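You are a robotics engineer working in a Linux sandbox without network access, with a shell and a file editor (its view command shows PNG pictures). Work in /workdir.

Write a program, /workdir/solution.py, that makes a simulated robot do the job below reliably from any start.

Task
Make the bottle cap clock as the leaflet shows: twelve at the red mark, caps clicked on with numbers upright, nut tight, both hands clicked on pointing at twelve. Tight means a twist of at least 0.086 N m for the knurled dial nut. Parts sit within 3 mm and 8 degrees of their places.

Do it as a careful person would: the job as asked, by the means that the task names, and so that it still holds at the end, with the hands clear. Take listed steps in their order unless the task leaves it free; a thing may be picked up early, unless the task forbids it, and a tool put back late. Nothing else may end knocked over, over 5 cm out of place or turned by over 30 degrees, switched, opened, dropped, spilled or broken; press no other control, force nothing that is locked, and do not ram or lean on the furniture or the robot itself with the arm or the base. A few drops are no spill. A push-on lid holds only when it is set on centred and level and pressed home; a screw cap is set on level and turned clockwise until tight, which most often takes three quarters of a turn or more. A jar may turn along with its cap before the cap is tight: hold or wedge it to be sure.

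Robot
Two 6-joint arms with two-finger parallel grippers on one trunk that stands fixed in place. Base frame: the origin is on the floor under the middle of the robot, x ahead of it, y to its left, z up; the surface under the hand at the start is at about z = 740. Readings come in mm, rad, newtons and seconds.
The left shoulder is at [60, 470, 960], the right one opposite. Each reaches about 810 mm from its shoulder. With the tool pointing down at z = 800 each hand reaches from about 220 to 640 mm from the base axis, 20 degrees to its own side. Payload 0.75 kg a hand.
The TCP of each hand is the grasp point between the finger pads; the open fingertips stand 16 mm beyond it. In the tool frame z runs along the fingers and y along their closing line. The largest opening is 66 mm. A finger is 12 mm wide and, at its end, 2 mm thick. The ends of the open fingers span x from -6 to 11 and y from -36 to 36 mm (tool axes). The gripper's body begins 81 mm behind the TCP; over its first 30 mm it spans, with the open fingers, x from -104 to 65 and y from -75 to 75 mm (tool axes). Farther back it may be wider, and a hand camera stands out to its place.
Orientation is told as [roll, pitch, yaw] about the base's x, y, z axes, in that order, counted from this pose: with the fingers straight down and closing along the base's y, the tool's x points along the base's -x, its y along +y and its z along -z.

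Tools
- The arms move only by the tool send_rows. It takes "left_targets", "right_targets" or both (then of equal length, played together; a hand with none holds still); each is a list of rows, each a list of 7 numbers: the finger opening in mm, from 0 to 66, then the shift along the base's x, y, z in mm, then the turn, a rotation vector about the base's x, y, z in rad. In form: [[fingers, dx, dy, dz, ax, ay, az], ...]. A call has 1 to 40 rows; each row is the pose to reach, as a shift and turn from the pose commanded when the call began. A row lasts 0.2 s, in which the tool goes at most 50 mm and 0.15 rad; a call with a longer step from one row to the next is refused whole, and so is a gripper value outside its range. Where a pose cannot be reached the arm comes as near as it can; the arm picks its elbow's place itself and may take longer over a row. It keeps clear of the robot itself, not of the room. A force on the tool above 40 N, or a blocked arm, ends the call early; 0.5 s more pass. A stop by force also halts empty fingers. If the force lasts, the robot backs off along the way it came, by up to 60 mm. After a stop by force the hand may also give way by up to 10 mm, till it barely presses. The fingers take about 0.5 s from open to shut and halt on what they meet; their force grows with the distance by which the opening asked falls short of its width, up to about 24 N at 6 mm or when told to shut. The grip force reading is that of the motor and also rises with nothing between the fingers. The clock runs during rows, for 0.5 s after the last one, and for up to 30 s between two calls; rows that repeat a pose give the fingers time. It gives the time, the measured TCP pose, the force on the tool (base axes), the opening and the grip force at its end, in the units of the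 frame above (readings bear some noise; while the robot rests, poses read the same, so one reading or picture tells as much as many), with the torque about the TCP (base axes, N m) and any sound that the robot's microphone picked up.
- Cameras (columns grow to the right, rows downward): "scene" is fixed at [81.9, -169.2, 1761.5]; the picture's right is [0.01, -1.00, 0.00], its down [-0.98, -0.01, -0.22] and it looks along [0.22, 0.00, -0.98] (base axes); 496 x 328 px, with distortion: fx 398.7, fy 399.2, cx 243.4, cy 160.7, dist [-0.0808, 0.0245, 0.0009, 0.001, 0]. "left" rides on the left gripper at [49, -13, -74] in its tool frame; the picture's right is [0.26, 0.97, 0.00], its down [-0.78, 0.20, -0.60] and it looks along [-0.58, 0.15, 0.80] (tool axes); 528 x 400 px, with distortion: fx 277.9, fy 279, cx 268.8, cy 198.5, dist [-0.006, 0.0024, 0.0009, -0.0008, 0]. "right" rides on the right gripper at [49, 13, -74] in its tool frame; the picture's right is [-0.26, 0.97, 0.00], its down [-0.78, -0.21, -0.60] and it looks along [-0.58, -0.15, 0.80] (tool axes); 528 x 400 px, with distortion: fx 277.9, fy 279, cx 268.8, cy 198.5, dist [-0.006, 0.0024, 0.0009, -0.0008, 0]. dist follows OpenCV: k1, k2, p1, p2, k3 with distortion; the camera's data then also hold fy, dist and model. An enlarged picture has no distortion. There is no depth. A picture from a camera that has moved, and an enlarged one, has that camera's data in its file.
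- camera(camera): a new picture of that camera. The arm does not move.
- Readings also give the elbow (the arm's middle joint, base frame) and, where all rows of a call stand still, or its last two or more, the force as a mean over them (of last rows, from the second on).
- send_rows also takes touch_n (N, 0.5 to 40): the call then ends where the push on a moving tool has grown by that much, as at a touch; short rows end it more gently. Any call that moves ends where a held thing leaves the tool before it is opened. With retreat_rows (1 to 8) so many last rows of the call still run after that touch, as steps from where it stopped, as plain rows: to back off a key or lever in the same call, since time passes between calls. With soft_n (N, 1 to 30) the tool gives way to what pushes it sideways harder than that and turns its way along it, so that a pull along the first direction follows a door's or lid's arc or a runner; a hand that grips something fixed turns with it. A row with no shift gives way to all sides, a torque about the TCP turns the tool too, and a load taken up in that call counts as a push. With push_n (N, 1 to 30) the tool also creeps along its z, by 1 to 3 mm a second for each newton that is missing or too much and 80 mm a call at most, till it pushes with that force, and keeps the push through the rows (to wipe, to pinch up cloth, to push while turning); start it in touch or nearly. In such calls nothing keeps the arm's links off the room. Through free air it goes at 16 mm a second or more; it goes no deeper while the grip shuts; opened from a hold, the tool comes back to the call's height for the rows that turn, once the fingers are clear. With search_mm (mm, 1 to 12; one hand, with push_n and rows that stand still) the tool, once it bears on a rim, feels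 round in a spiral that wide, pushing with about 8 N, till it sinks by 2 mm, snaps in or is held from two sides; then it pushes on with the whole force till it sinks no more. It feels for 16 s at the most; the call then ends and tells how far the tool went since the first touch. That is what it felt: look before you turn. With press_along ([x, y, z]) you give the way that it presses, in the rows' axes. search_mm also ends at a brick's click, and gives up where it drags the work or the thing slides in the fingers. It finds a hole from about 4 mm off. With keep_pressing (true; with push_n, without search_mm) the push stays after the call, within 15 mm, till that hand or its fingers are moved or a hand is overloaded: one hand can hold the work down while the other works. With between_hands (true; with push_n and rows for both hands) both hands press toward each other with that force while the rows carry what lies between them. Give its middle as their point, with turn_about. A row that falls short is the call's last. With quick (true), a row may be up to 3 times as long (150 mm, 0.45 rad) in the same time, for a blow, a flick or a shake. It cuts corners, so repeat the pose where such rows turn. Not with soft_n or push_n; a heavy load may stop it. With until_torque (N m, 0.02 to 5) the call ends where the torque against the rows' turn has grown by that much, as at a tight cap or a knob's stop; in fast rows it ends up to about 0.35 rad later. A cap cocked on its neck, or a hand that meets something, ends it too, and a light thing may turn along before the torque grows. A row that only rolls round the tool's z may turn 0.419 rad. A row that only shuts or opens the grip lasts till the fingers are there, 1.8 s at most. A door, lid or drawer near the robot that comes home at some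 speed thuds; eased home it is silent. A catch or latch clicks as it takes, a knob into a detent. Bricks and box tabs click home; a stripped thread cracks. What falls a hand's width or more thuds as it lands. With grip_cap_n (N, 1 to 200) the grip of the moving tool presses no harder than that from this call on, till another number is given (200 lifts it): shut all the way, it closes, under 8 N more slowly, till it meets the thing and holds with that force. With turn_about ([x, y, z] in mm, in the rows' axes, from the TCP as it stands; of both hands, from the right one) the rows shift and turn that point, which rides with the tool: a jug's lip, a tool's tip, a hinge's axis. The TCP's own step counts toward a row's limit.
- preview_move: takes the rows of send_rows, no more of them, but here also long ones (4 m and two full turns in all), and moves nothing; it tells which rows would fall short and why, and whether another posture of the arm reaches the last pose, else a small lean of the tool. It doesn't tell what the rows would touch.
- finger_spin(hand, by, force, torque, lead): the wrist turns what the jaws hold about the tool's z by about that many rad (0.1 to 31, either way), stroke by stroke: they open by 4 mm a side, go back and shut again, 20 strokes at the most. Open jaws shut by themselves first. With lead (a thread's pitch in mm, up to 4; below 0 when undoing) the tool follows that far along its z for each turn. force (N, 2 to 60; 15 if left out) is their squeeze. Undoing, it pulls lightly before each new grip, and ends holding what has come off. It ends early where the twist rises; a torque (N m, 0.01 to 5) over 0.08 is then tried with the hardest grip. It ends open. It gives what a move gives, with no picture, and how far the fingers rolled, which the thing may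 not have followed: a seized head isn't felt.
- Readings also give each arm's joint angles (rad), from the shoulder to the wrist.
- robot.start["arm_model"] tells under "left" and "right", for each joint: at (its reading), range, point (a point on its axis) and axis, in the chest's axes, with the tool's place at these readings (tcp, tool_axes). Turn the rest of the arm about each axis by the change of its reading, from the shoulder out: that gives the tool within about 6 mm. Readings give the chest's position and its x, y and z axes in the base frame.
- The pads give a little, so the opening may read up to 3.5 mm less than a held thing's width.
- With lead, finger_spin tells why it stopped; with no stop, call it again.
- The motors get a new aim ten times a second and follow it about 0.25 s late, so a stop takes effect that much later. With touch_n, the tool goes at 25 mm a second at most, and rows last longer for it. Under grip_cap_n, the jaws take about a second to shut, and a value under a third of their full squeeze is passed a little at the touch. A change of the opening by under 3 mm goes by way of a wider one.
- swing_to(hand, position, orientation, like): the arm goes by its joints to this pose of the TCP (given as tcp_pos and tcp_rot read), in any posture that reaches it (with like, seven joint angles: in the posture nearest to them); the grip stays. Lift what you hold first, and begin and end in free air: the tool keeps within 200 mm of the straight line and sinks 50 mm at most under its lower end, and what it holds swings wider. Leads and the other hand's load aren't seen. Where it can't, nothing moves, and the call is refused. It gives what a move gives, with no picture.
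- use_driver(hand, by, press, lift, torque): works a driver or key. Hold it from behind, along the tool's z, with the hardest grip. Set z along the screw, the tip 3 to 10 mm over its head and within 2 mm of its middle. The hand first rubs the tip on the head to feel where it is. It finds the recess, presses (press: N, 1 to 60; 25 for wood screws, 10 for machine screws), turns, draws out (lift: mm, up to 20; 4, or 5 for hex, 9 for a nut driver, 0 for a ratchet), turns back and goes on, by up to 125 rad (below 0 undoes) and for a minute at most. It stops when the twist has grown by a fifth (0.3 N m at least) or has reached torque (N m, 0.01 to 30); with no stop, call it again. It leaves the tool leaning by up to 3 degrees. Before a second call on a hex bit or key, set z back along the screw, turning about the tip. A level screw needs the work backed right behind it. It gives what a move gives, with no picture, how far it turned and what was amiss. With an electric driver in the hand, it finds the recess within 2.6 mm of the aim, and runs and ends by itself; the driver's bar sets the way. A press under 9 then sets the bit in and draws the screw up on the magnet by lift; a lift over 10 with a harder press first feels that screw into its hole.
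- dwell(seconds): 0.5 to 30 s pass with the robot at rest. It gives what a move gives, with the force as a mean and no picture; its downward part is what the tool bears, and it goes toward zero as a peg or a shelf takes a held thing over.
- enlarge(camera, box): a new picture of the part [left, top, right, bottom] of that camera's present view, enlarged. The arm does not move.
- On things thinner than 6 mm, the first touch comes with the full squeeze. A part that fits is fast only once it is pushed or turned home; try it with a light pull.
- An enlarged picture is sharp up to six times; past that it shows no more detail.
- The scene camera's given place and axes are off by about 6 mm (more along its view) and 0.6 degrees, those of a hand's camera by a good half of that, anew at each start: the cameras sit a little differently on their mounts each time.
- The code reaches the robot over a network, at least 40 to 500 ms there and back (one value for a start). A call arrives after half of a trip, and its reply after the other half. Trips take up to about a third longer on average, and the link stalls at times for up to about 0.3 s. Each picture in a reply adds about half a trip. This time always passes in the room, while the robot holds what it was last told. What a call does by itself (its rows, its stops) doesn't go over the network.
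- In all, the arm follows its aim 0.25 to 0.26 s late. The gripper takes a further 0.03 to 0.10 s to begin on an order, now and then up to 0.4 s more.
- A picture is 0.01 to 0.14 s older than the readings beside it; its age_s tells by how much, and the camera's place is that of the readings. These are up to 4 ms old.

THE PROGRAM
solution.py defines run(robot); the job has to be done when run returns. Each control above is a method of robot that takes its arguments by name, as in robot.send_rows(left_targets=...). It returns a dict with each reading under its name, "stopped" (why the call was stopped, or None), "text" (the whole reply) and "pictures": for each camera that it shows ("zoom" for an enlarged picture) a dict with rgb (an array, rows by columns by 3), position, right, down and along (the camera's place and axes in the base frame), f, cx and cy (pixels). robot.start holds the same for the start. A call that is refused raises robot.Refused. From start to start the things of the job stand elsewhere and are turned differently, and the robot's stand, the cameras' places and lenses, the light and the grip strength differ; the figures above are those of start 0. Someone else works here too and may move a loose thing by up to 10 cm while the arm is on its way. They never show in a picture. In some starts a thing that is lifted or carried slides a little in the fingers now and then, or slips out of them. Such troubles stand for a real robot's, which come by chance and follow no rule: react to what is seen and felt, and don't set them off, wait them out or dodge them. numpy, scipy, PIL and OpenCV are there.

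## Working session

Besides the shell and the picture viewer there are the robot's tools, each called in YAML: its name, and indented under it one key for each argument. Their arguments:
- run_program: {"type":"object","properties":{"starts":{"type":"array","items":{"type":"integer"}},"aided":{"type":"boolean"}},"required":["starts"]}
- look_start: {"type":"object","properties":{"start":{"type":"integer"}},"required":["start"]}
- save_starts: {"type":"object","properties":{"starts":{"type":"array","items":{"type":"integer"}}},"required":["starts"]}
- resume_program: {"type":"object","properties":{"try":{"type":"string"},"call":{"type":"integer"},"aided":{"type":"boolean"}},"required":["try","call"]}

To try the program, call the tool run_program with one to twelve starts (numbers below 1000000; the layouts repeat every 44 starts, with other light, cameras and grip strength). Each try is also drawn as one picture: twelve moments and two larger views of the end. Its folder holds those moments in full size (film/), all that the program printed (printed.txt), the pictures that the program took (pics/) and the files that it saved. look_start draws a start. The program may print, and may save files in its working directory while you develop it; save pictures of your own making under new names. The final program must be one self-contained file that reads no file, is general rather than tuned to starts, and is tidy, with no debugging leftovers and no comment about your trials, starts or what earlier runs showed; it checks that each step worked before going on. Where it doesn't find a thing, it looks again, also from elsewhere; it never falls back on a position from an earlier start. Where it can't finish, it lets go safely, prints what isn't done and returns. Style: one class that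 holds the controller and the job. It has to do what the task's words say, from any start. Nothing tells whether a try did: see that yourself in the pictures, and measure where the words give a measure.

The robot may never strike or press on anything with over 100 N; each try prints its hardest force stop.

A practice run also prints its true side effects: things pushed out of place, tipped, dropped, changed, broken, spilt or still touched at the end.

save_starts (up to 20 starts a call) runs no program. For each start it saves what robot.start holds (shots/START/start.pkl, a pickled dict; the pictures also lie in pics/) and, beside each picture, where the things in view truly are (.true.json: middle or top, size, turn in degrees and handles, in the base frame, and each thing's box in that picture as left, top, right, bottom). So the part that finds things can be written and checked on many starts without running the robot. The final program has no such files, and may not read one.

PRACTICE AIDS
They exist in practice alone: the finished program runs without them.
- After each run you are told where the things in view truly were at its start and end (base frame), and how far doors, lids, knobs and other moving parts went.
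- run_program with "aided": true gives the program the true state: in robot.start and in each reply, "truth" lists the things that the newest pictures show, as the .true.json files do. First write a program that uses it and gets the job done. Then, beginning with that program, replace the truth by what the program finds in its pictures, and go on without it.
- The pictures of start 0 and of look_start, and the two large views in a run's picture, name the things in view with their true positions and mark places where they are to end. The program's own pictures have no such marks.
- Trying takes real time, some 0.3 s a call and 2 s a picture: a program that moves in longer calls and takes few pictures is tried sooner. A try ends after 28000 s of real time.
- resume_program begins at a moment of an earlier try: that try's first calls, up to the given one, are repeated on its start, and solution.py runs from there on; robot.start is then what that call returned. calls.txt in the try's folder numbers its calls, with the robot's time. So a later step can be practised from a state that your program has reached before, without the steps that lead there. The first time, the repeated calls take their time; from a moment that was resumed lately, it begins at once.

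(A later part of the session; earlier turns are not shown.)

```bash
cd /workdir && wc -l src/*.py dev/*.py && cat src/10_geom.py src/20_vision.py
```

```text
   154 src/10_geom.py
   297 src/20_vision.py
   206 src/30_parts.py
    58 src/40_fingers.py
   348 src/50_ctl.py
   582 src/60_job.py
   181 src/70_steps.py
    26 dev/a1.py
    22 dev/a2.py
    25 dev/a3.py
    34 dev/a4.py
    15 dev/a5.py
    16 dev/a6.py
    21 dev/a7.py
    31 dev/a8.py
     7 dev/b1.py
    14 dev/b10.py
    49 dev/b11.py
    22 dev/b2.py
    12 dev/b3.py
    37 dev/b4.py
    26 dev/b5.py
    28 dev/b6.py
    22 dev/b7.py
    16 dev/b8.py
    13 dev/b9.py
    58 dev/base.py
    49 dev/ctl.py
    46 dev/dbg.py
    30 dev/e1.py
    35 dev/e2.py
    23 dev/e3.py
    62 dev/e4.py
    55 dev/e5.py
    43 dev/e6.py
    23 dev/e7.py
    27 dev/e8.py
    16 dev/e9.py
     1 dev/full.py
    48 dev/g1.py
    11 dev/g1s.py
    18 dev/geo.py
    15 dev/grips.py
    17 dev/show.py
    19 dev/t1.py
    28 dev/t2.py
    17 dev/t3.py
    12 dev/t4.py
     9 dev/t5.py
    16 dev/t6.py
    31 dev/t7.py
    12 dev/t8.py
    63 dev/t9.py
   112 dev/vis.py
  3158 total
"""Assembles the bottle cap clock with two soft arms, guided by the hand cameras.

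Lengths are in mm and angles in rad. A pose is a 4x4 matrix. The x axis of the
dial points at twelve, that of a cap to the top of its number and that of a
clock hand to its point; a part's origin is the middle of its top face.
"""
from contextlib import suppress
from itertools import product
from types import SimpleNamespace

import cv2
import numpy as np
from scipy import ndimage
from scipy.spatial.transform import Rotation

cv2.setNumThreads(1)

UP = np.array([0.0, 0.0, 1.0])
TOOL_DOWN = np.diag([-1.0, 1.0, -1.0])


# ---------------------------------------------------------------- geometry

def turn(vector):
    return cv2.Rodrigues(np.array(vector, float))[0]


def turn_vector(rotation):
    return Rotation.from_matrix(rotation).as_rotvec()


def about_z(angle):
    c, s = np.cos(angle), np.sin(angle)
    return np.array([[c, -s, 0], [s, c, 0], [0, 0, 1]])


def about_y(angle):
    c, s = np.cos(angle), np.sin(angle)
    return np.array([[c, 0, s], [0, 1, 0], [-s, 0, c]])


def pose(position=(0, 0, 0), rotation=np.eye(3)):
    matrix = np.eye(4)
    matrix[:3, :3], matrix[:3, 3] = rotation, position
    return matrix


def nudge(six):
    """The pose made of a shift and a rotation vector."""
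    return pose(six[:3], turn(six[3:6]))


def invert(matrix):
    return pose(-matrix[:3, :3].T @ matrix[:3, 3], matrix[:3, :3].T)


def apply(matrix, points):
    return np.asarray(points, float) @ matrix[:3, :3].T + matrix[:3, 3]


def raised(matrix, height):
    return pose(UP * height) @ matrix


def yaw_of(matrix):
    return np.arctan2(matrix[1, 0] - matrix[0, 1], matrix[0, 0] + matrix[1, 1])


def lean_of(matrix):
    return np.arccos(np.clip(matrix[2, 2], -1, 1))


def wrap(angle):
    return (angle + np.pi) % (2 * np.pi) - np.pi


def size(vector):
    return float(np.linalg.norm(vector))


def tool_pose(place, heading, lean, point):
    """The tool pose that has its `point` at `place`, the fingers leaning toward `heading`."""
    rotation = about_z(heading) @ about_y(-lean) @ TOOL_DOWN
    return pose(np.asarray(place, float) - rotation @ point, rotation)


def slopes(function, x, step):
    """A function's value and its derivatives by forward differences."""
    value = function(x)
    steps = np.eye(len(x)) * step
    return value, np.stack([(function(x + s) - value) / s.sum() for s in steps], 1)


# -------------------------------------------------------------- kinematics

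TURNING_JOINTS = [0, 1, 3, 4, 5, 6]


def make_arm(name, model, chest):
    """Link lengths and joint senses of one arm, from the robot's own model."""
    at, points, axes, limits = (np.array(model[key])[TURNING_JOINTS]
                                for key in ("at", "point", "axis", "range"))
    upper, fore, hand = points[2] - points[1], points[4] - points[2], model["tcp"] - points[4]
    signs = np.sign([axes[0, 2], 1, 1, axes[3] @ fore, 1, axes[5] @ hand])
    return SimpleNamespace(
        name=name, side=np.sign(points[1, 1]), shoulder=points[1] + chest, signs=signs,
        upper=size(upper), fore=size(fore), hand=size(hand),
        crook=np.arctan2(upper @ np.cross(axes[1], UP), upper[2]) - at[1],
        limits=np.sort(limits * signs[:, None], axis=1))


def forward(arm, q):
    """The tool's pose, and each joint's axis and a point on it."""
    base = about_z(q[0])
    fore = base @ about_y(q[1] + q[2])
    rolled = fore @ about_z(q[3])
    tool = rolled @ about_y(q[4]) @ about_z(q[5])
    elbow = arm.shoulder + base @ about_y(q[1] + arm.crook)[:, 2] * arm.upper
    wrist = elbow + fore[:, 2] * arm.fore
    axes = np.array([UP, base[:, 1], base[:, 1], fore[:, 2], rolled[:, 1], tool[:, 2]])
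    pivots = np.array([arm.shoulder, arm.shoulder, elbow, wrist, wrist, wrist])
    return pose(wrist + tool[:, 2] * arm.hand, tool), axes, pivots


def backward(arm, tool):
    """The joint angles for a tool pose with the elbow up, or None if it is too far."""
    wrist = tool[:3, 3] - tool[:3, 2] * arm.hand - arm.shoulder
    bend = (wrist @ wrist - arm.upper ** 2 - arm.fore ** 2) / (2 * arm.upper * arm.fore)
    if abs(bend) >= 1:
        return None
    bend = np.arccos(bend)
    base = np.arctan2(wrist[1], wrist[0])
    upper = (np.arctan2(size(wrist[:2]), wrist[2])
             - np.arctan2(arm.fore * np.sin(bend), arm.upper + arm.fore * np.cos(bend)))
    w = (about_z(base) @ about_y(upper + bend)).T @ tool[:3, :3]
    return np.array([base, upper - arm.crook, bend + arm.crook, np.arctan2(w[1, 2], w[0, 2]),
                     np.arccos(np.clip(w[2, 2], -1, 1)), np.arctan2(w[2, 1], -w[2, 0])])


def jacobian(arm, q, point=(0, 0, 0)):
    """How a point of the tool shifts and the tool turns with each joint."""
    tool, axes, pivots = forward(arm, q)
    return np.vstack([np.cross(axes, apply(tool, point) - pivots).T, axes.T])


def weight_on_joints(arm, q):
    """The share of the arm's own weight that each joint bears, on an arbitrary scale."""
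    tool, axes, pivots = forward(arm, q)
    ends = np.array([pivots[1], pivots[2], pivots[4], tool[:3, 3]])
    levers = (ends[1:, None] + ends[:-1, None]) / 2 - pivots
    moments = axes[:, 0] * levers[..., 1] - axes[:, 1] * levers[..., 0]
    return (moments * (np.arange(6) < np.array([[2], [4], [6]]))).sum(0) / 500


# ---------------------------------------------------------------- pictures

COLOURS = {"light": (1 / 3, 1 / 3, 1 / 3), "dark": (-1 / 3, -1 / 3, -1 / 3), "white": (0, 0, 1),
           "wood": (1, 0, -1), "red": (1, -1, 0), "teal": (-1, 1, 0), "yellow": (0, 1, -1),
           "blue": (-1, 0, 1), "not red": (-1, 1, 0)}


def make_view(picture):
    axes = np.array([picture["right"], picture["down"], picture["along"]]).T
    rgb = cv2.GaussianBlur(picture["rgb"].astype(np.float32), (0, 0), 0.7)
    return SimpleNamespace(
        rgb=rgb, logs=np.log(rgb + 10), shape=np.array(rgb.shape[1::-1]), dist=picture.get("dist"),
        focal=np.array([picture["f"], picture.get("fy", picture["f"])]),
        centre=np.array([picture["cx"], picture["cy"]]), hidden=np.zeros(rgb.shape[:2], np.float32),
        pose=pose(picture["position"], Rotation.from_matrix(axes).as_matrix()))


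def channel(view, colour):
    """How much of a colour each pixel has; shadows leave the hues nearly unchanged."""
    return view.logs @ np.array(COLOURS[colour], np.float32)


def project(view, points):
    """Pixels of points given in the camera's frame."""
    flat = points[..., :2] / np.maximum(points[..., 2:], 1)
    if view.dist is not None:
        k, x, y = view.dist, flat[..., 0], flat[..., 1]
        r = np.minimum(x * x + y * y, 2)
        grow = 1 + k[0] * r + k[1] * r * r
        flat = np.stack([x * grow + 2 * k[2] * x * y + k[3] * (r + 2 * x * x),
                         y * grow + 2 * k[3] * x * y + k[2] * (r + 2 * y * y)], -1)
    return flat * view.focal + view.centre


def sample(image, pixels):
    return ndimage.map_coordinates(image, [pixels[..., 1], pixels[..., 0]], order=1, mode="nearest")


def is_seen(view, points, pixels):
    """Which points lie inside the picture and are not hidden by the fingers."""
    inside = ((pixels > 3) & (pixels < view.shape - 4)).all(-1) & (points[..., 2] > 20)
    return inside & (sample(view.hidden, pixels) < 0.5)


def hide(view, points):
    """Marks what lies behind a convex thing, given by points in the camera's frame, as hidden."""
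    cv2.fillConvexPoly(view.hidden, cv2.convexHull(np.round(project(view, points)).astype(np.int32)), 1)


def plan_view(view, image, frame, reach, step):
    """An image as it lies on the x-y plane of a frame given in the camera's frame.

    Returns it with x along the rows, the mask of what the picture covers and the grid's ticks.
    """
    ticks = np.arange(-round(reach / step), round(reach / step) + 1) * step
    x, y = np.meshgrid(ticks, ticks, indexing="ij")
    points = apply(frame, np.stack([x, y, 0 * x], -1))
    pixels = project(view, points).astype(np.float32)
    flat = cv2.remap(image, pixels[..., 0], pixels[..., 1], cv2.INTER_LINEAR,
                     borderMode=cv2.BORDER_REPLICATE)
    return flat, is_seen(view, points, pixels), ticks


# An outline is a list of edges (points, outward normals, colour on the inner side). The colour
# "line" stands for a thin dark stroke, "crease" for a step in brightness that may go either way.

def circle(radius, z, count, middle=(0, 0)):
    angles = np.arange(count) * 2 * np.pi / count
    normals = np.stack([np.cos(angles), np.sin(angles), 0 * angles], 1)
    return normals * radius + [middle[0], middle[1], z], normals


def prism(eye, points, normals, low, high):
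    """The silhouette of an upright prism: its foot on the near side, its top on the far one."""
    near = ((eye - points) * normals).sum(1) > 0
    return np.c_[points[:, :2], np.where(near, low, high)], normals


def cylinder(eye, radius, low, high, count, middle=(0, 0)):
    return prism(eye, *circle(radius, 0, count, middle), low, high)


def only(wanted, points, normals):
    return points[wanted], normals[wanted]


def joined(pieces):
    return [np.vstack(column) for column in zip(*pieces)]


def polygon(corners, z, spacing):
    """Edge points of a counter-clockwise polygon."""
    corners = np.array(corners, float)
    points, normals = [], []
    for a, b in zip(corners, np.roll(corners, -1, 0)):
        count = max(1, round(size(b - a) / spacing))
        for share in (np.arange(count) + 0.5) / count:
            points.append([*(a + (b - a) * share), z])
            normals.append([b[1] - a[1], a[0] - b[0], 0] / np.float64(size(b - a)))
    return np.array(points), np.array(normals)


def find_edges(view, frame, edge, reach):
    """Seeks each point of an edge across its line, up to `reach` pixels from where it is expected.

    Returns the pixels found, the normals in the picture, which points are in view and which
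    were found.
    """
    points, normals, colour = edge[:3]
    tangents = edge[3] if len(edge) > 3 else np.cross(normals, UP)
    pixels = project(view, apply(frame, points))
    along = project(view, apply(frame, points + 0.1 * tangents)) - pixels
    along /= np.linalg.norm(along, axis=1, keepdims=True) + 1e-9
    across = along[:, ::-1] * [1, -1]
    outward = project(view, apply(frame, points + 0.1 * normals)) - pixels
    across *= np.sign((outward * across).sum(1, keepdims=True))
    offsets = np.arange(-reach - 3, reach + 3.01, 0.5)
    grid = (pixels[:, None, None] + offsets[:, None, None] * across[:, None, None]
            + np.array([[-1], [0], [1]]) * along[:, None, None])
    profile = np.stack([sample(view.rgb[..., k], grid).mean(2) for k in range(3)], -1)
    order, gain = (2, 8) if colour == "line" else (1, -2)
    change = (ndimage.gaussian_filter1d(profile, 1.6, axis=1, order=order)
              / (ndimage.gaussian_filter1d(profile, 10, axis=1, mode="nearest") + 10))
    response = gain * change[:, 5:-5] @ COLOURS.get(colour, COLOURS["light"])
    if colour == "crease":
        response = np.abs(response)
    offsets, rows = offsets[5:-5], np.arange(len(points))
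    peaks = np.zeros_like(response)
    peaks[:, 1:-1] = response[:, 1:-1] * ((response[:, 1:-1] >= response[:, 2:])
                                          & (response[:, 1:-1] >= response[:, :-2]))
    best = np.clip((peaks * np.exp(-(offsets / reach) ** 2)).argmax(1), 1, len(offsets) - 2)
    before, peak, after = (response[rows, best + k] for k in (-1, 0, 1))
    shift = np.clip((before - after) / np.minimum(before - 2 * peak + after, -1e-9), -1, 1) / 4
    seen = is_seen(view, apply(frame, points), pixels)
    found = seen & (peaks[rows, best] > 0.025)
    return pixels + (offsets[best] + shift)[:, None] * across, across, seen, found


def fit_outline(view, frame, outline, spread, reaches, pivot=(0, 0, 0), close=0.8):
    """Moves a thing's frame (in the camera's frame) until its outline lies on the picture.

    `outline` is a function of the camera's place in the thing's frame. `spread` tells how far
    the thing may shift and turn about `pivot`, in its own axes. The result holds the frame, the
    share and number of points within `close` pixels of an edge, and the covariance left.
    """
    spread, x = np.asarray(spread, float), np.zeros(6)

    def moved(six):
        return frame @ pose(pivot) @ nudge(six * spread) @ pose(-np.asarray(pivot, float))

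    for reach in reaches:
        edges = outline(invert(moved(x))[:3, 3])
        parts = [(edge[0], *find_edges(view, moved(x), edge, reach)) for edge in edges]
        points, pixels, across, seen, found = (np.concatenate(column) for column in zip(*parts))
        points, pixels, across = points[found], pixels[found], across[found]

        def misfit(six):
            return ((project(view, apply(moved(six), points)) - pixels) * across).sum(1)

        scale = max(0.4 * reach, close)
        for _ in range(3):
            errors, slope = slopes(misfit, x, 1e-4)
            weights = 1 / (1 + (errors / scale) ** 2) ** 2 / scale ** 2
            normal = slope.T @ (slope * weights[:, None]) + np.eye(6)
            x = x - np.linalg.solve(normal, slope.T @ (weights * errors) + x)
    hits = np.zeros(len(seen), bool)
    hits[found] = np.abs(misfit(x)) < close
    groups = np.split(np.arange(len(seen)), np.cumsum([len(edge[0]) for edge in edges])[:-1])
    return SimpleNamespace(
        frame=moved(x), hits=int(hits.sum()), share=hits.sum() / max(seen.sum(), 1),
        counts=[(int(hits[g].sum()), int(seen[g].sum())) for g in groups],
        covariance=np.linalg.inv(normal) * np.outer(spread, spread))


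def match_outline(view, frame, outline, reach, step, yaws, count, least=0.15):
    """The frames on a frame's x-y plane at which an outline best meets the picture, best first."""
    eye = invert(frame)[:3, 3]
    half = int(np.linalg.norm(np.vstack([edge[0] for edge in outline(eye)]), axis=1).max() / step) + 8
    rises, scores = {}, []
    for yaw in yaws:
        score = total = 0
        for points, normals, colour in outline(eye @ about_z(yaw)):
            if colour not in COLOURS:
                continue
            if colour not in rises:
                flat, covered, ticks = plan_view(view, channel(view, colour), frame, reach + half * step, step)
                rise = np.array(np.gradient(cv2.GaussianBlur(flat, (0, 0), 1.2)))
                rises[colour] = rise / (np.hypot(*rise) + 0.06) * covered
            points, normals = points @ about_z(yaw).T, normals @ about_z(yaw).T
            flat = points + (eye - points) * points[:, 2:] / (points[:, 2:] - eye[2])
            cells = tuple(np.clip(np.round(flat[:, :2] / step).astype(int) + half, 0, 2 * half).T)
            for axis in (0, 1):
                stencil = np.zeros((2 * half + 1,) * 2, np.float32)
                np.add.at(stencil, cells, -normals[:, axis])
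                score = score + cv2.matchTemplate(rises[colour][axis], stencil, cv2.TM_CCORR)
            total += len(points)
        scores.append(score / total)
    best, ticks = np.max(scores, 0), ticks[half:-half]
    peaks = np.argwhere((best == ndimage.maximum_filter(best, 15)) & (best > least))
    return [frame @ pose([ticks[i], ticks[j], 0], about_z(yaws[np.argmax([s[i, j] for s in scores])]))
            for i, j in peaks[np.argsort(-best[tuple(peaks.T)])[:count]]]


# ---------------------------------------------------------------- the dial

DIAL_RADIUS, PEG_RING, PEG_RADIUS, PEG_HEIGHT = 120.0, 95.0, 12.5, 2.7
RED_MARK = [(74.6, 0), (49.8, 13), (49.8, -13)]
FLOWERS = (("red", (-44, 0), 8), ("teal", (-40, 20), 5), ("teal", (-40, -20), 5))


def peg_place(hour):
    return about_z(-hour * np.pi / 6)[:, 0] * PEG_RING


def rim_edge():
    return (*circle(DIAL_RADIUS, 0, 150), "white")


def peg_edge(eye, hours):
    pegs = [cylinder(eye, PEG_RADIUS, 0, PEG_HEIGHT, 20, peg_place(hour)) for hour in hours]
    return (*joined(pegs), "wood")


def tick_edges():
    """The minute ticks, the longer part of the hour ticks, and the ends of these."""
    def strokes(minutes, radii):
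        turns = np.array([about_z(-minute * np.pi / 30) for minute in minutes for _ in radii])
        return turns[:, :, 0] * np.tile(radii, len(minutes))[:, None], turns[:, :, 1], "line"

    inner, outward = circle(63, 0, 12)
    ends = np.vstack([inner[1:], outward[1:] * 73]), np.vstack([-outward[1:], outward[1:]])
    return [strokes(range(1, 60), (69.5, 71.5)), strokes(range(5, 60, 5), (64, 65, 66)), (*ends, "dark")]


def dial_outline(bare_hours, fine=True):
    """The dial's outline with the pegs that have no cap yet."""
    fixed = [rim_edge(), (*polygon(RED_MARK, 0, 4), "red")] + (tick_edges() if fine else [])
    return lambda eye: fixed + ([peg_edge(eye, bare_hours)] if bare_hours else [])


def dial_middles(view, level):
    """Where the white disc's middle may lie on a level frame, by letting its rim vote."""
    step = 2.0
    white = cv2.GaussianBlur(channel(view, "white"), (0, 0), 1.0)
    flat, covered, ticks = plan_view(view, white, level, 330, step)
    rise = np.stack(np.gradient(cv2.GaussianBlur(flat, (0, 0), 1.0)), -1)
    steep = np.linalg.norm(rise, axis=-1)
    cells = np.argwhere(covered & (steep > 0.04))
    strength = np.minimum(steep[tuple(cells.T)], 0.12)
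    towards = rise[tuple(cells.T)] / steep[tuple(cells.T)][:, None]
    sectors = (np.arctan2(towards[:, 1], towards[:, 0]) / np.pi * 12 + 12).astype(int) % 24
    votes = np.zeros((24, *flat.shape), np.float32)
    targets = np.round(cells + towards * DIAL_RADIUS / step).astype(int)
    inside = ((targets >= 0) & (targets < len(ticks))).all(1)
    np.add.at(votes, (sectors[inside], *targets[inside].T), strength[inside])
    score = sum(np.sqrt(np.maximum(cv2.GaussianBlur(layer, (0, 0), 3.5), 0)) for layer in votes)
    peaks = np.argwhere(score == ndimage.maximum_filter(score, 15))
    return [ticks[peak] for peak in peaks[np.argsort(-score[tuple(peaks.T)])[:3]]]


def dial_yaws(view, frame):
    """The turns about the dial's axis that best bring the red mark and the flowers onto their colours."""
    angles = np.arange(180) * np.pi / 90
    score = np.zeros(len(angles))
    for colour, middle, radius in FLOWERS + (("red", (57, 0), 6),):
        image = channel(view, colour)
        face = np.median(sample(image, project(view, apply(frame, circle(25, 0, 30)[0]))))
        points = np.vstack([circle(r, 0, 8, middle)[0] for r in (radius / 2, radius)])
        for k, angle in enumerate(angles):
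            turned = apply(frame, points @ about_z(angle).T)
            pixels = project(view, turned)
            excess = np.clip(sample(image, pixels) - face - 0.15, 0, 0.4)
            score[k] += (excess * is_seen(view, turned, pixels)).mean() * radius
    peaks = np.flatnonzero(score == ndimage.maximum_filter(score, 15, mode="wrap"))
    return angles[peaks[np.argsort(-score[peaks])[:3]]]


def seek_dial(view, level, bare_hours, spread):
    """Finds the dial anywhere near a level frame at the height of its face. None if not there."""
    for middle in dial_middles(view, level):
        round_only = np.array(spread) * [1, 1, 1, 1, 1, 0] + [10, 10, 0, 0, 0, 1e-6]
        disc = fit_outline(view, level @ pose([*middle, 0]), lambda eye: [rim_edge()], round_only, (20, 12, 8, 4)).frame
        for yaw in dial_yaws(view, disc):
            frame, free = disc @ pose(rotation=about_z(yaw)), np.array(spread) + [5, 5, 0, 0, 0, 0.1]
            frame = fit_outline(view, frame, dial_outline(bare_hours, False), free, (12, 8, 6, 4)).frame
            fit = fit_outline(view, frame, dial_outline(bare_hours), free, (3, 2, 2))
            if is_dial(fit, 60) and fit.counts[1][0] >= 6:
                return fit
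    return None


def is_dial(fit, least):
    """Whether a fit of the dial's outline is borne out. The minute ticks alone would fit it turned, too."""
    hour_hits, hour_seen = fit.counts[3]
    return fit.hits >= least and fit.share > 0.5 and hour_hits >= 0.4 * hour_seen - 1.5
```

```bash
cd /workdir && cat src/30_parts.py src/40_fingers.py
```

```text
# --------------------------------------------------------------- the parts

# The printed digits 0 to 9 as polygons in twentieths of a mm; holes follow after a slash.
DIGITS = (
    "-112,-3 -109,-24 -103,-38 -95,-50 -78,-64 -46,-77 -16,-81 20,-82 62,-78 87,-70 103,-62 116,-50 124,-38 "
    "130,-20 132,2 129,23 122,40 111,55 95,66 75,74 48,80 -8,81 -49,75 -71,67 -88,56 -100,44 -106,31 "
    "-111,16 / -73,-6 -71,12 -63,22 -47,29 -18,33 29,34 68,29 87,19 93,2 90,-14 82,-24 63,-31 34,-34 "
    "-15,-34 -48,-29 -63,-23 -69,-15",
    "-108,-87 -74,-86 -74,-33 127,-33 126,12 88,70 51,70 86,14 -74,14 -74,72 -108,72",
    "-107,85 -107,-77 -68,-77 -68,24 -67,30 -58,25 -44,13 4,-45 24,-61 41,-70 61,-74 86,-71 105,-61 120,-43 "
    "129,-13 128,27 116,56 96,73 76,81 63,83 60,38 77,32 87,24 92,12 93,-2 89,-14 82,-22 72,-26 58,-27 "
    "46,-23 29,-11 -19,44 -49,71 -74,85",
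    "-108,-9 -104,-34 -95,-53 -83,-67 -64,-78 -36,-82 -13,-75 5,-58 15,-30 26,-54 39,-67 55,-74 77,-75 "
    "102,-68 120,-49 131,-21 132,15 125,43 111,64 90,78 67,84 64,38 83,31 90,22 94,9 93,-10 84,-23 69,-28 "
    "57,-27 47,-24 39,-17 34,-5 32,27 -5,28 -6,-6 -13,-23 -27,-32 -40,-33 -54,-30 -63,-23 -69,-14 -71,8 "
    "-64,26 -54,35 -37,41 -41,89 -75,77 -95,56 -107,27",
    "-106,-66 -57,-66 -56,-97 -22,-97 -23,-66 128,-65 128,-14 -22,84 -57,85 -57,-21 -105,-21 / -22,46 "
    "81,-21 -22,-21",
    "-99,-43 -81,-66 -58,-80 -34,-85 -11,-84 6,-80 19,-74 33,-63 43,-49 49,-32 52,-1 39,31 92,27 96,25 "
    "96,-71 129,-71 129,69 0,76 0,34 14,13 14,-11 7,-24 -3,-32 -16,-37 -35,-37 -55,-31 -64,-22 -69,-11 "
    "-71,4 -67,21 -58,31 -42,38 -46,84 -64,78 -78,71 -90,59 -99,44 -105,26 -107,-9",
    "-109,-9 -104,-35 -95,-52 -86,-63 -73,-72 -54,-80 -24,-83 -1,-79 16,-71 31,-59 41,-41 45,-20 44,1 38,18 "
    "22,36 46,34 69,29 82,21 90,11 94,0 92,-15 86,-25 72,-33 78,-77 106,-64 122,-48 129,-27 131,1 128,20 "
    "120,38 107,53 93,63 75,72 45,80 -7,82 -48,76 -71,66 -86,55 -96,44 -104,28 -108,11 / -73,-9 -73,5 "
    "-66,18 -52,28 -36,32 -19,33 -4,28 6,17 11,4 10,-11 4,-23 -6,-31 -21,-35 -41,-35 -58,-30 -68,-21",
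    "-107,48 -107,9 -106,0 -66,-3 -20,-16 27,-38 89,-77 127,-76 126,83 92,83 87,80 88,-24 86,-32 29,6 "
    "-20,32 -64,45 -94,49",
    "-108,-13 -102,-39 -93,-58 -80,-71 -60,-81 -31,-83 -7,-75 8,-61 18,-37 29,-58 43,-70 63,-77 85,-76 "
    "106,-67 117,-55 125,-41 132,-12 131,21 126,40 117,56 105,68 90,76 69,79 49,75 30,61 18,39 8,61 -6,75 "
    "-26,83 -54,83 -79,73 -96,54 -107,25 / 36,-13 33,-3 35,14 42,24 51,29 63,32 81,31 92,25 99,16 101,3 "
    "99,-13 92,-23 83,-28 69,-30 53,-29 42,-23 / -75,-14 -77,4 -74,16 -69,26 -58,34 -41,37 -21,35 -8,29 "
    "0,17 3,4 1,-15 -7,-27 -16,-33 -30,-36 -54,-34 -67,-27",
    "-108,-1 -104,-22 -96,-39 -83,-54 -69,-63 -50,-72 -23,-79 29,-81 71,-75 94,-66 109,-56 121,-42 129,-25 "
    "133,8 125,42 111,63 96,73 80,80 52,83 25,79 6,71 -9,59 -18,44 -23,23 -22,3 -15,-18 0,-35 -23,-34 "
    "-45,-28 -59,-20 -68,-8 -70,3 -69,18 -62,28 -47,36 -53,79 -79,69 -97,51 -106,29 / 11,-2 12,12 17,23 "
    "30,32 47,36 65,35 81,30 91,21 97,7 94,-11 85,-22 73,-28 54,-32 37,-31 23,-24 15,-14",
)
UNDERLINE = [(-8.28, -3.76), (-7.07, -3.76), (-7.07, 3.76), (-8.28, 3.76)]
CAP_COLOURS = ("red", "teal", "yellow")
TEETH = 21
FLIP = pose([0, 0, -6], turn([np.pi, 0, 0]))     # from a cap's top to its open side, and back
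TILTS = [pose(rotation=turn(0.4 * about_z(k * np.pi / 4)[:, 0])) for k in range(8)]


def number_edge(hour):
    """The edge of the number that is printed on a cap."""
    text = str(hour)
    scale, shifts = (1, [(0, 0)]) if len(text) == 1 else (0.845, [(0.2, 4), (0.2, -4)])
    shapes = [UNDERLINE] if hour in (6, 9) else []
    for digit, shift in zip(text, shifts):
        for shape in DIGITS[int(digit)].split("/"):
            shapes.append(np.array([corner.split(",") for corner in shape.split()], float) * scale / 20 + shift)
    return (*joined(polygon(shape, 0, 0.8) for shape in shapes), "dark" if hour % 3 == 2 else "light")


def cap_outline(hour):
    """A cap's number, the shoulder on its far side and the teeth on its near side; from below, all its teeth."""
    phases = (np.arange(TEETH)[:, None] + [-0.25, -0.125, 0.125, 0.25]).ravel() * 2 * np.pi
    outward = np.array([about_z(phase / TEETH - np.pi / 2)[:, 0] for phase in phases])
    radii = 15.2 + 0.92 * np.cos(phases)[:, None]
    teeth = outward * radii - 6 * UP
    flanks = outward + np.cross(UP, outward) * 0.92 * TEETH * np.sin(phases)[:, None] / radii
    flanks /= np.linalg.norm(flanks, axis=1, keepdims=True)
    shoulder, number, colour = circle(13.38, -0.7, 60), number_edge(hour), CAP_COLOURS[hour % 3]

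    def outline(eye):
        if eye[2] < 0:
            return [(*only(outward @ eye < -0.35 * eye[2], teeth, flanks), colour)]
        return [number, (*only(shoulder[1] @ eye < -0.4 * eye[2], *shoulder), colour),
                (*only(outward @ eye > -0.1 * eye[2], teeth, flanks), colour)]

    return outline


def washer_outline(eye):
    points, normals = circle(4.3, 0, 24)
    return [(*cylinder(eye, 8, -1.5, 0, 48), "yellow"), (*prism(eye, points, -normals, -1.5, 0), "yellow")]


def nut_outline(eye):
    return [(*cylinder(eye, 9.9, -5.6, -0.4, 60), "yellow"), (*circle(4.9, 0, 30), "crease")]


def hand_outline(colour, hole, tail, waist, point):
    """A clock hand: a round hub with a hole, and a blade given by three corners of one side."""
    side = [(-20, tail), (-7, 4), (7, 4), waist, (point, 0.5)]
    points, normals = polygon([(x, -y) for x, y in side] + side[::-1], 0, 1.5)
    blade = only(np.abs(points[:, 0]) > 10, points, normals)
    points, normals = circle(8, 0, 48)
    hub = only(np.abs(points[:, 1]) > 5.5, points, normals)
    return lambda eye: [(*prism(eye, *blade, -5.5, -2), colour), (*prism(eye, *hub, -5.5, 0), colour),
                        (*circle(hole, 0, 20), "crease")]


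def new_part(name, kind, radius, height, depth, seat, heights, colour=None, outline=None, hour=None):
    """`depth` is how far down the fingertips take it and `seat` its place in the dial's frame.

    `heights` over the seat tell where it first meets its peg or the shaft, where it is surely on,
    and how far it is lowered before it is pressed or let go. `pose` is where it lies, if known,
    `stand` where it waited at first, and `lost_at` where it was when it went missing.
    """
    return SimpleNamespace(name=name, kind=kind, radius=radius, height=height, depth=depth, seat=pose(seat),
                           heights=heights, colour=colour, outline=outline, hour=hour,
                           pose=None, stand=None, lost_at=None, presses=0, clicked=False, done=False)


def make_parts():
    """The parts in the leaflet's order."""
    caps = [new_part(f"cap {hour}", "cap", 15.7, 6, 7.4, peg_place(hour) + 5.7 * UP, (3, 5, 2.8),
                     CAP_COLOURS[hour % 3], cap_outline(hour), hour) for hour in [12, *range(1, 12)]]
    return caps + [
        new_part("washer", "washer", 8, 1.5, 4, 1.5 * UP, (21.5, 8, 5), "yellow", washer_outline),
        new_part("nut", "nut", 10, 6, 5.6, 7.5 * UP, (20, 11, 7), "yellow", nut_outline),
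        new_part("hour hand", "hand", 8, 5.5, 4.8, 15 * UP, (12, 4.5, 2), "dark",
                 hand_outline("dark", 2.8, 5.2, (32, 7.3), 51.8)),
        new_part("minute hand", "hand", 8, 5.5, 4.8, 21 * UP, (6, 4.5, 2), "blue",
                 hand_outline("blue", 1.9, 5.4, (46, 5.7), 73.8))]


def is_round(part):
    return part.kind in ("washer", "nut")


def is_overturned(where):
    return where[2, 2] < 0


def upper_side(where):
    """The frame of the side that is up, in the frame of a part with this pose."""
    return FLIP if is_overturned(where) else np.eye(4)


def is_near_seat(part, error):
    """Whether a part with this pose relative to its seat needs no more than to be pressed or screwed home."""
    slack, askew = (4.5, 0.135) if part.clicked or part.kind == "nut" else (3, 0.08)
    return (error is not None and size(error[:2, 3]) < slack and error[2, 3] < (3 if part.kind == "washer" else 11)
            and lean_of(error) < 0.2 and (is_round(part) or abs(yaw_of(error)) < askew))


def is_fast(part, error):
    """Whether a part other than the nut, with this pose relative to its seat, is home."""
    return is_near_seat(part, error) and (part.clicked or part.kind == "washer")


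def hull_of(part):
    """Points that enclose a part, in its own frame."""
    rims = [circle(part.radius, z, 12)[0] for z in (0, -part.height)]
    return np.vstack(rims + ([part.outline(100 * UP)[0][0][::3]] if part.kind == "hand" else []))


def cylinders_of(part, where, radius):
    """Upright cylinders (x, y, radius, top) that stand for a part with a pose."""
    top = where @ upper_side(where)
    middles = apply(top, [(along, 0, 0) for along in (range(-16, 70, 8) if part.kind == "hand" else [0])])
    return [(x, y, radius, z + radius * np.sin(lean_of(top))) for x, y, z in middles]


def is_blank(view, frame):
    """Whether nothing is printed on the middle of a cap."""
    flat = plan_view(view, channel(view, "light"), frame, 6, 0.25)[0]
    return np.percentile(np.abs(flat - cv2.GaussianBlur(flat, (0, 0), 4)), 90) < 0.08


def fit_part(view, part, frame, spread):
    """Fits a part's outline from a frame that may be off by a shift, a rise and a tilt. None if it fails."""
    scale = view.focal[0] / frame[2, 3]
    shift, rise, tilt = spread
    reaches = [max(2.0, round(scale * width)) for width in (1.6, 1.2, 0.8, 0.4, 0.25, 0.2)]
    close = max(0.7, scale * (0.3 if part.kind == "nut" else 0.15))
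    fit = fit_outline(view, frame, part.outline, [shift, shift, rise, tilt, tilt, 1e-6 if is_round(part) else 0.05],
                      reaches, close=close)
    eye = invert(fit.frame)[:3, 3]
    whole = [len(edge[0]) for edge in part.outline(eye)]
    hits, seen = fit.counts[0]
    if not part.hour:
        has_hole = part.kind != "nut" or fit.counts[-1][0] > 0.3 * fit.counts[-1][1]
        good = hits > 0.65 * seen and fit.hits > 0.4 * min(sum(whole), 120) and has_hole
    elif eye[2] < 0:
        good = hits > 0.65 * seen and seen > 0.35 * whole[0] and is_blank(view, fit.frame)
    else:
        good = hits > 0.85 * seen and seen > 0.8 * whole[0]
    return fit if good and fit.share > 0.55 else None


def spot_part(view, part, frame, reach, count, least=0.15):
    """Frames within `reach` of a frame's origin at which something has a part's colour and size."""
    if part.kind == "hand":
        return match_outline(view, frame, part.outline, reach, 2.0, np.arange(90) * np.pi / 45, count, least)
    disc = [(*circle(part.radius - 0.5, -part.height / 2, 40), part.colour)]
    return match_outline(view, frame, lambda eye: disc, reach, 1.2, [0], count, least)


def best_of(fits):
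    return max(filter(None, fits), key=lambda fit: fit.share, default=None)


def seek_part(view, part, frame, reach, turned, spread):
    """Finds a part within `reach` of a frame and turned by no more than so much. None if not there."""
    step = 0.035 if part.kind == "hand" else 0.1
    if invert(frame)[2, 3] < 0:
        step, turned = 0.05, np.pi / TEETH
    yaws = [0] if is_round(part) else np.arange(-round(turned / step), round(turned / step) + 1) * step
    starts = match_outline(view, frame, part.outline, reach, 1.0 if part.kind == "hand" else 0.5, yaws, 2)
    return best_of(fit_part(view, part, start, spread) for start in starts)


# ------------------------------------------------------------- the fingers

TIP_Z = 13.05                    # the fingertips' end, in the tool's frame
TIP_NEAR, TIP_FAR = 8.9, -1.0    # its corners toward the camera and away from it
TOUCH_Z = 14.5                   # where their pads end
TIP = np.array([(TIP_NEAR + TIP_FAR) / 2, 0, TIP_Z])


def finger_edge(opening):
    """The fingertips' silhouette as the hand's own camera sees it, in the tool's frame."""
    points, normals, tangents = [], [], []
    for side in (-1, 1):
        y = side * (opening / 2 - 0.17)
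        near, far = np.array([TIP_NEAR, y, TIP_Z]), np.array([TIP_FAR, y, TIP_Z])
        back = near + [0, side * 1.43, 0]
        for start, run, normal in ((near, far - near, [0, -side, 0]),
                                   (far, np.array([-5.2, side * 1.46, -14]), [0, -side, 0]),
                                   (back, np.array([1.6, side * 10.4, -14]), [1, 0, 1])):
            for share in np.linspace(0.1, 0.9, 10):
                points.append(start + run * share)
                normals.append(normal)
                tangents.append(run / size(run))
    return np.array(points), np.array(normals, float), "dark", np.array(tangents)


def hide_fingers(view, mount, opening):
    """Marks the part of a hand camera's picture that its own gripper covers."""
    for side in (-1, 1):
        corners = [(x, side * (opening / 2 + y), TIP_Z - back)
                   for back, xs, ys in ((-0.7, (-1.8, 9.7), (-0.8, 2.2)), (55, (-20, 17), (2, 43)),
                                        (80, (-60, -20), (4, 100)))
                   for x in xs for y in ys]
        hide(view, apply(invert(mount), corners))


def gripper_points(opening, mount):
    """Points all over the fingers, and round the camera and the gripper's body, in the tool's frame."""
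    fingers = [(x, side * (opening / 2 + y), TOUCH_Z - back)
               for side in (-1, 1) for back in (0, 4, 8, 13, 19, 27, 36, 48)
               for x in np.linspace(TIP_FAR - 0.37 * back, TIP_NEAR + 0.12 * back, 4)
               for y in np.linspace(0, 2 + 0.74 * back, 3)]
    across = np.linspace(-25, 25, 9)
    camera = apply(mount, [(x, y, z) for x in across for y in across if 25 in (abs(x), abs(y)) for z in (3, -25)])
    body = [(x, y, -81) for x in (-104, 65) for y in np.linspace(-75, 75, 21)]
    return np.vstack([fingers, camera, body])


def grip_for(depth, heading, lean):
    """The tool's pose in a part's frame, with the fingertips' lowest corner so deep under its top."""
    touch = np.array([TIP[0] + 3.5 * np.clip(lean / 0.3, -1, 1), 0, TOUCH_Z])
    return tool_pose(-UP * (depth - 1.5 * abs(np.sin(lean))), heading, lean, touch)


def drawn_back(where, grip, distance):
    """The tool's pose for a grip on a part with a pose, drawn back along the part's axis."""
    return where @ raised(grip, -distance * np.sign(grip[2, 2]))
```

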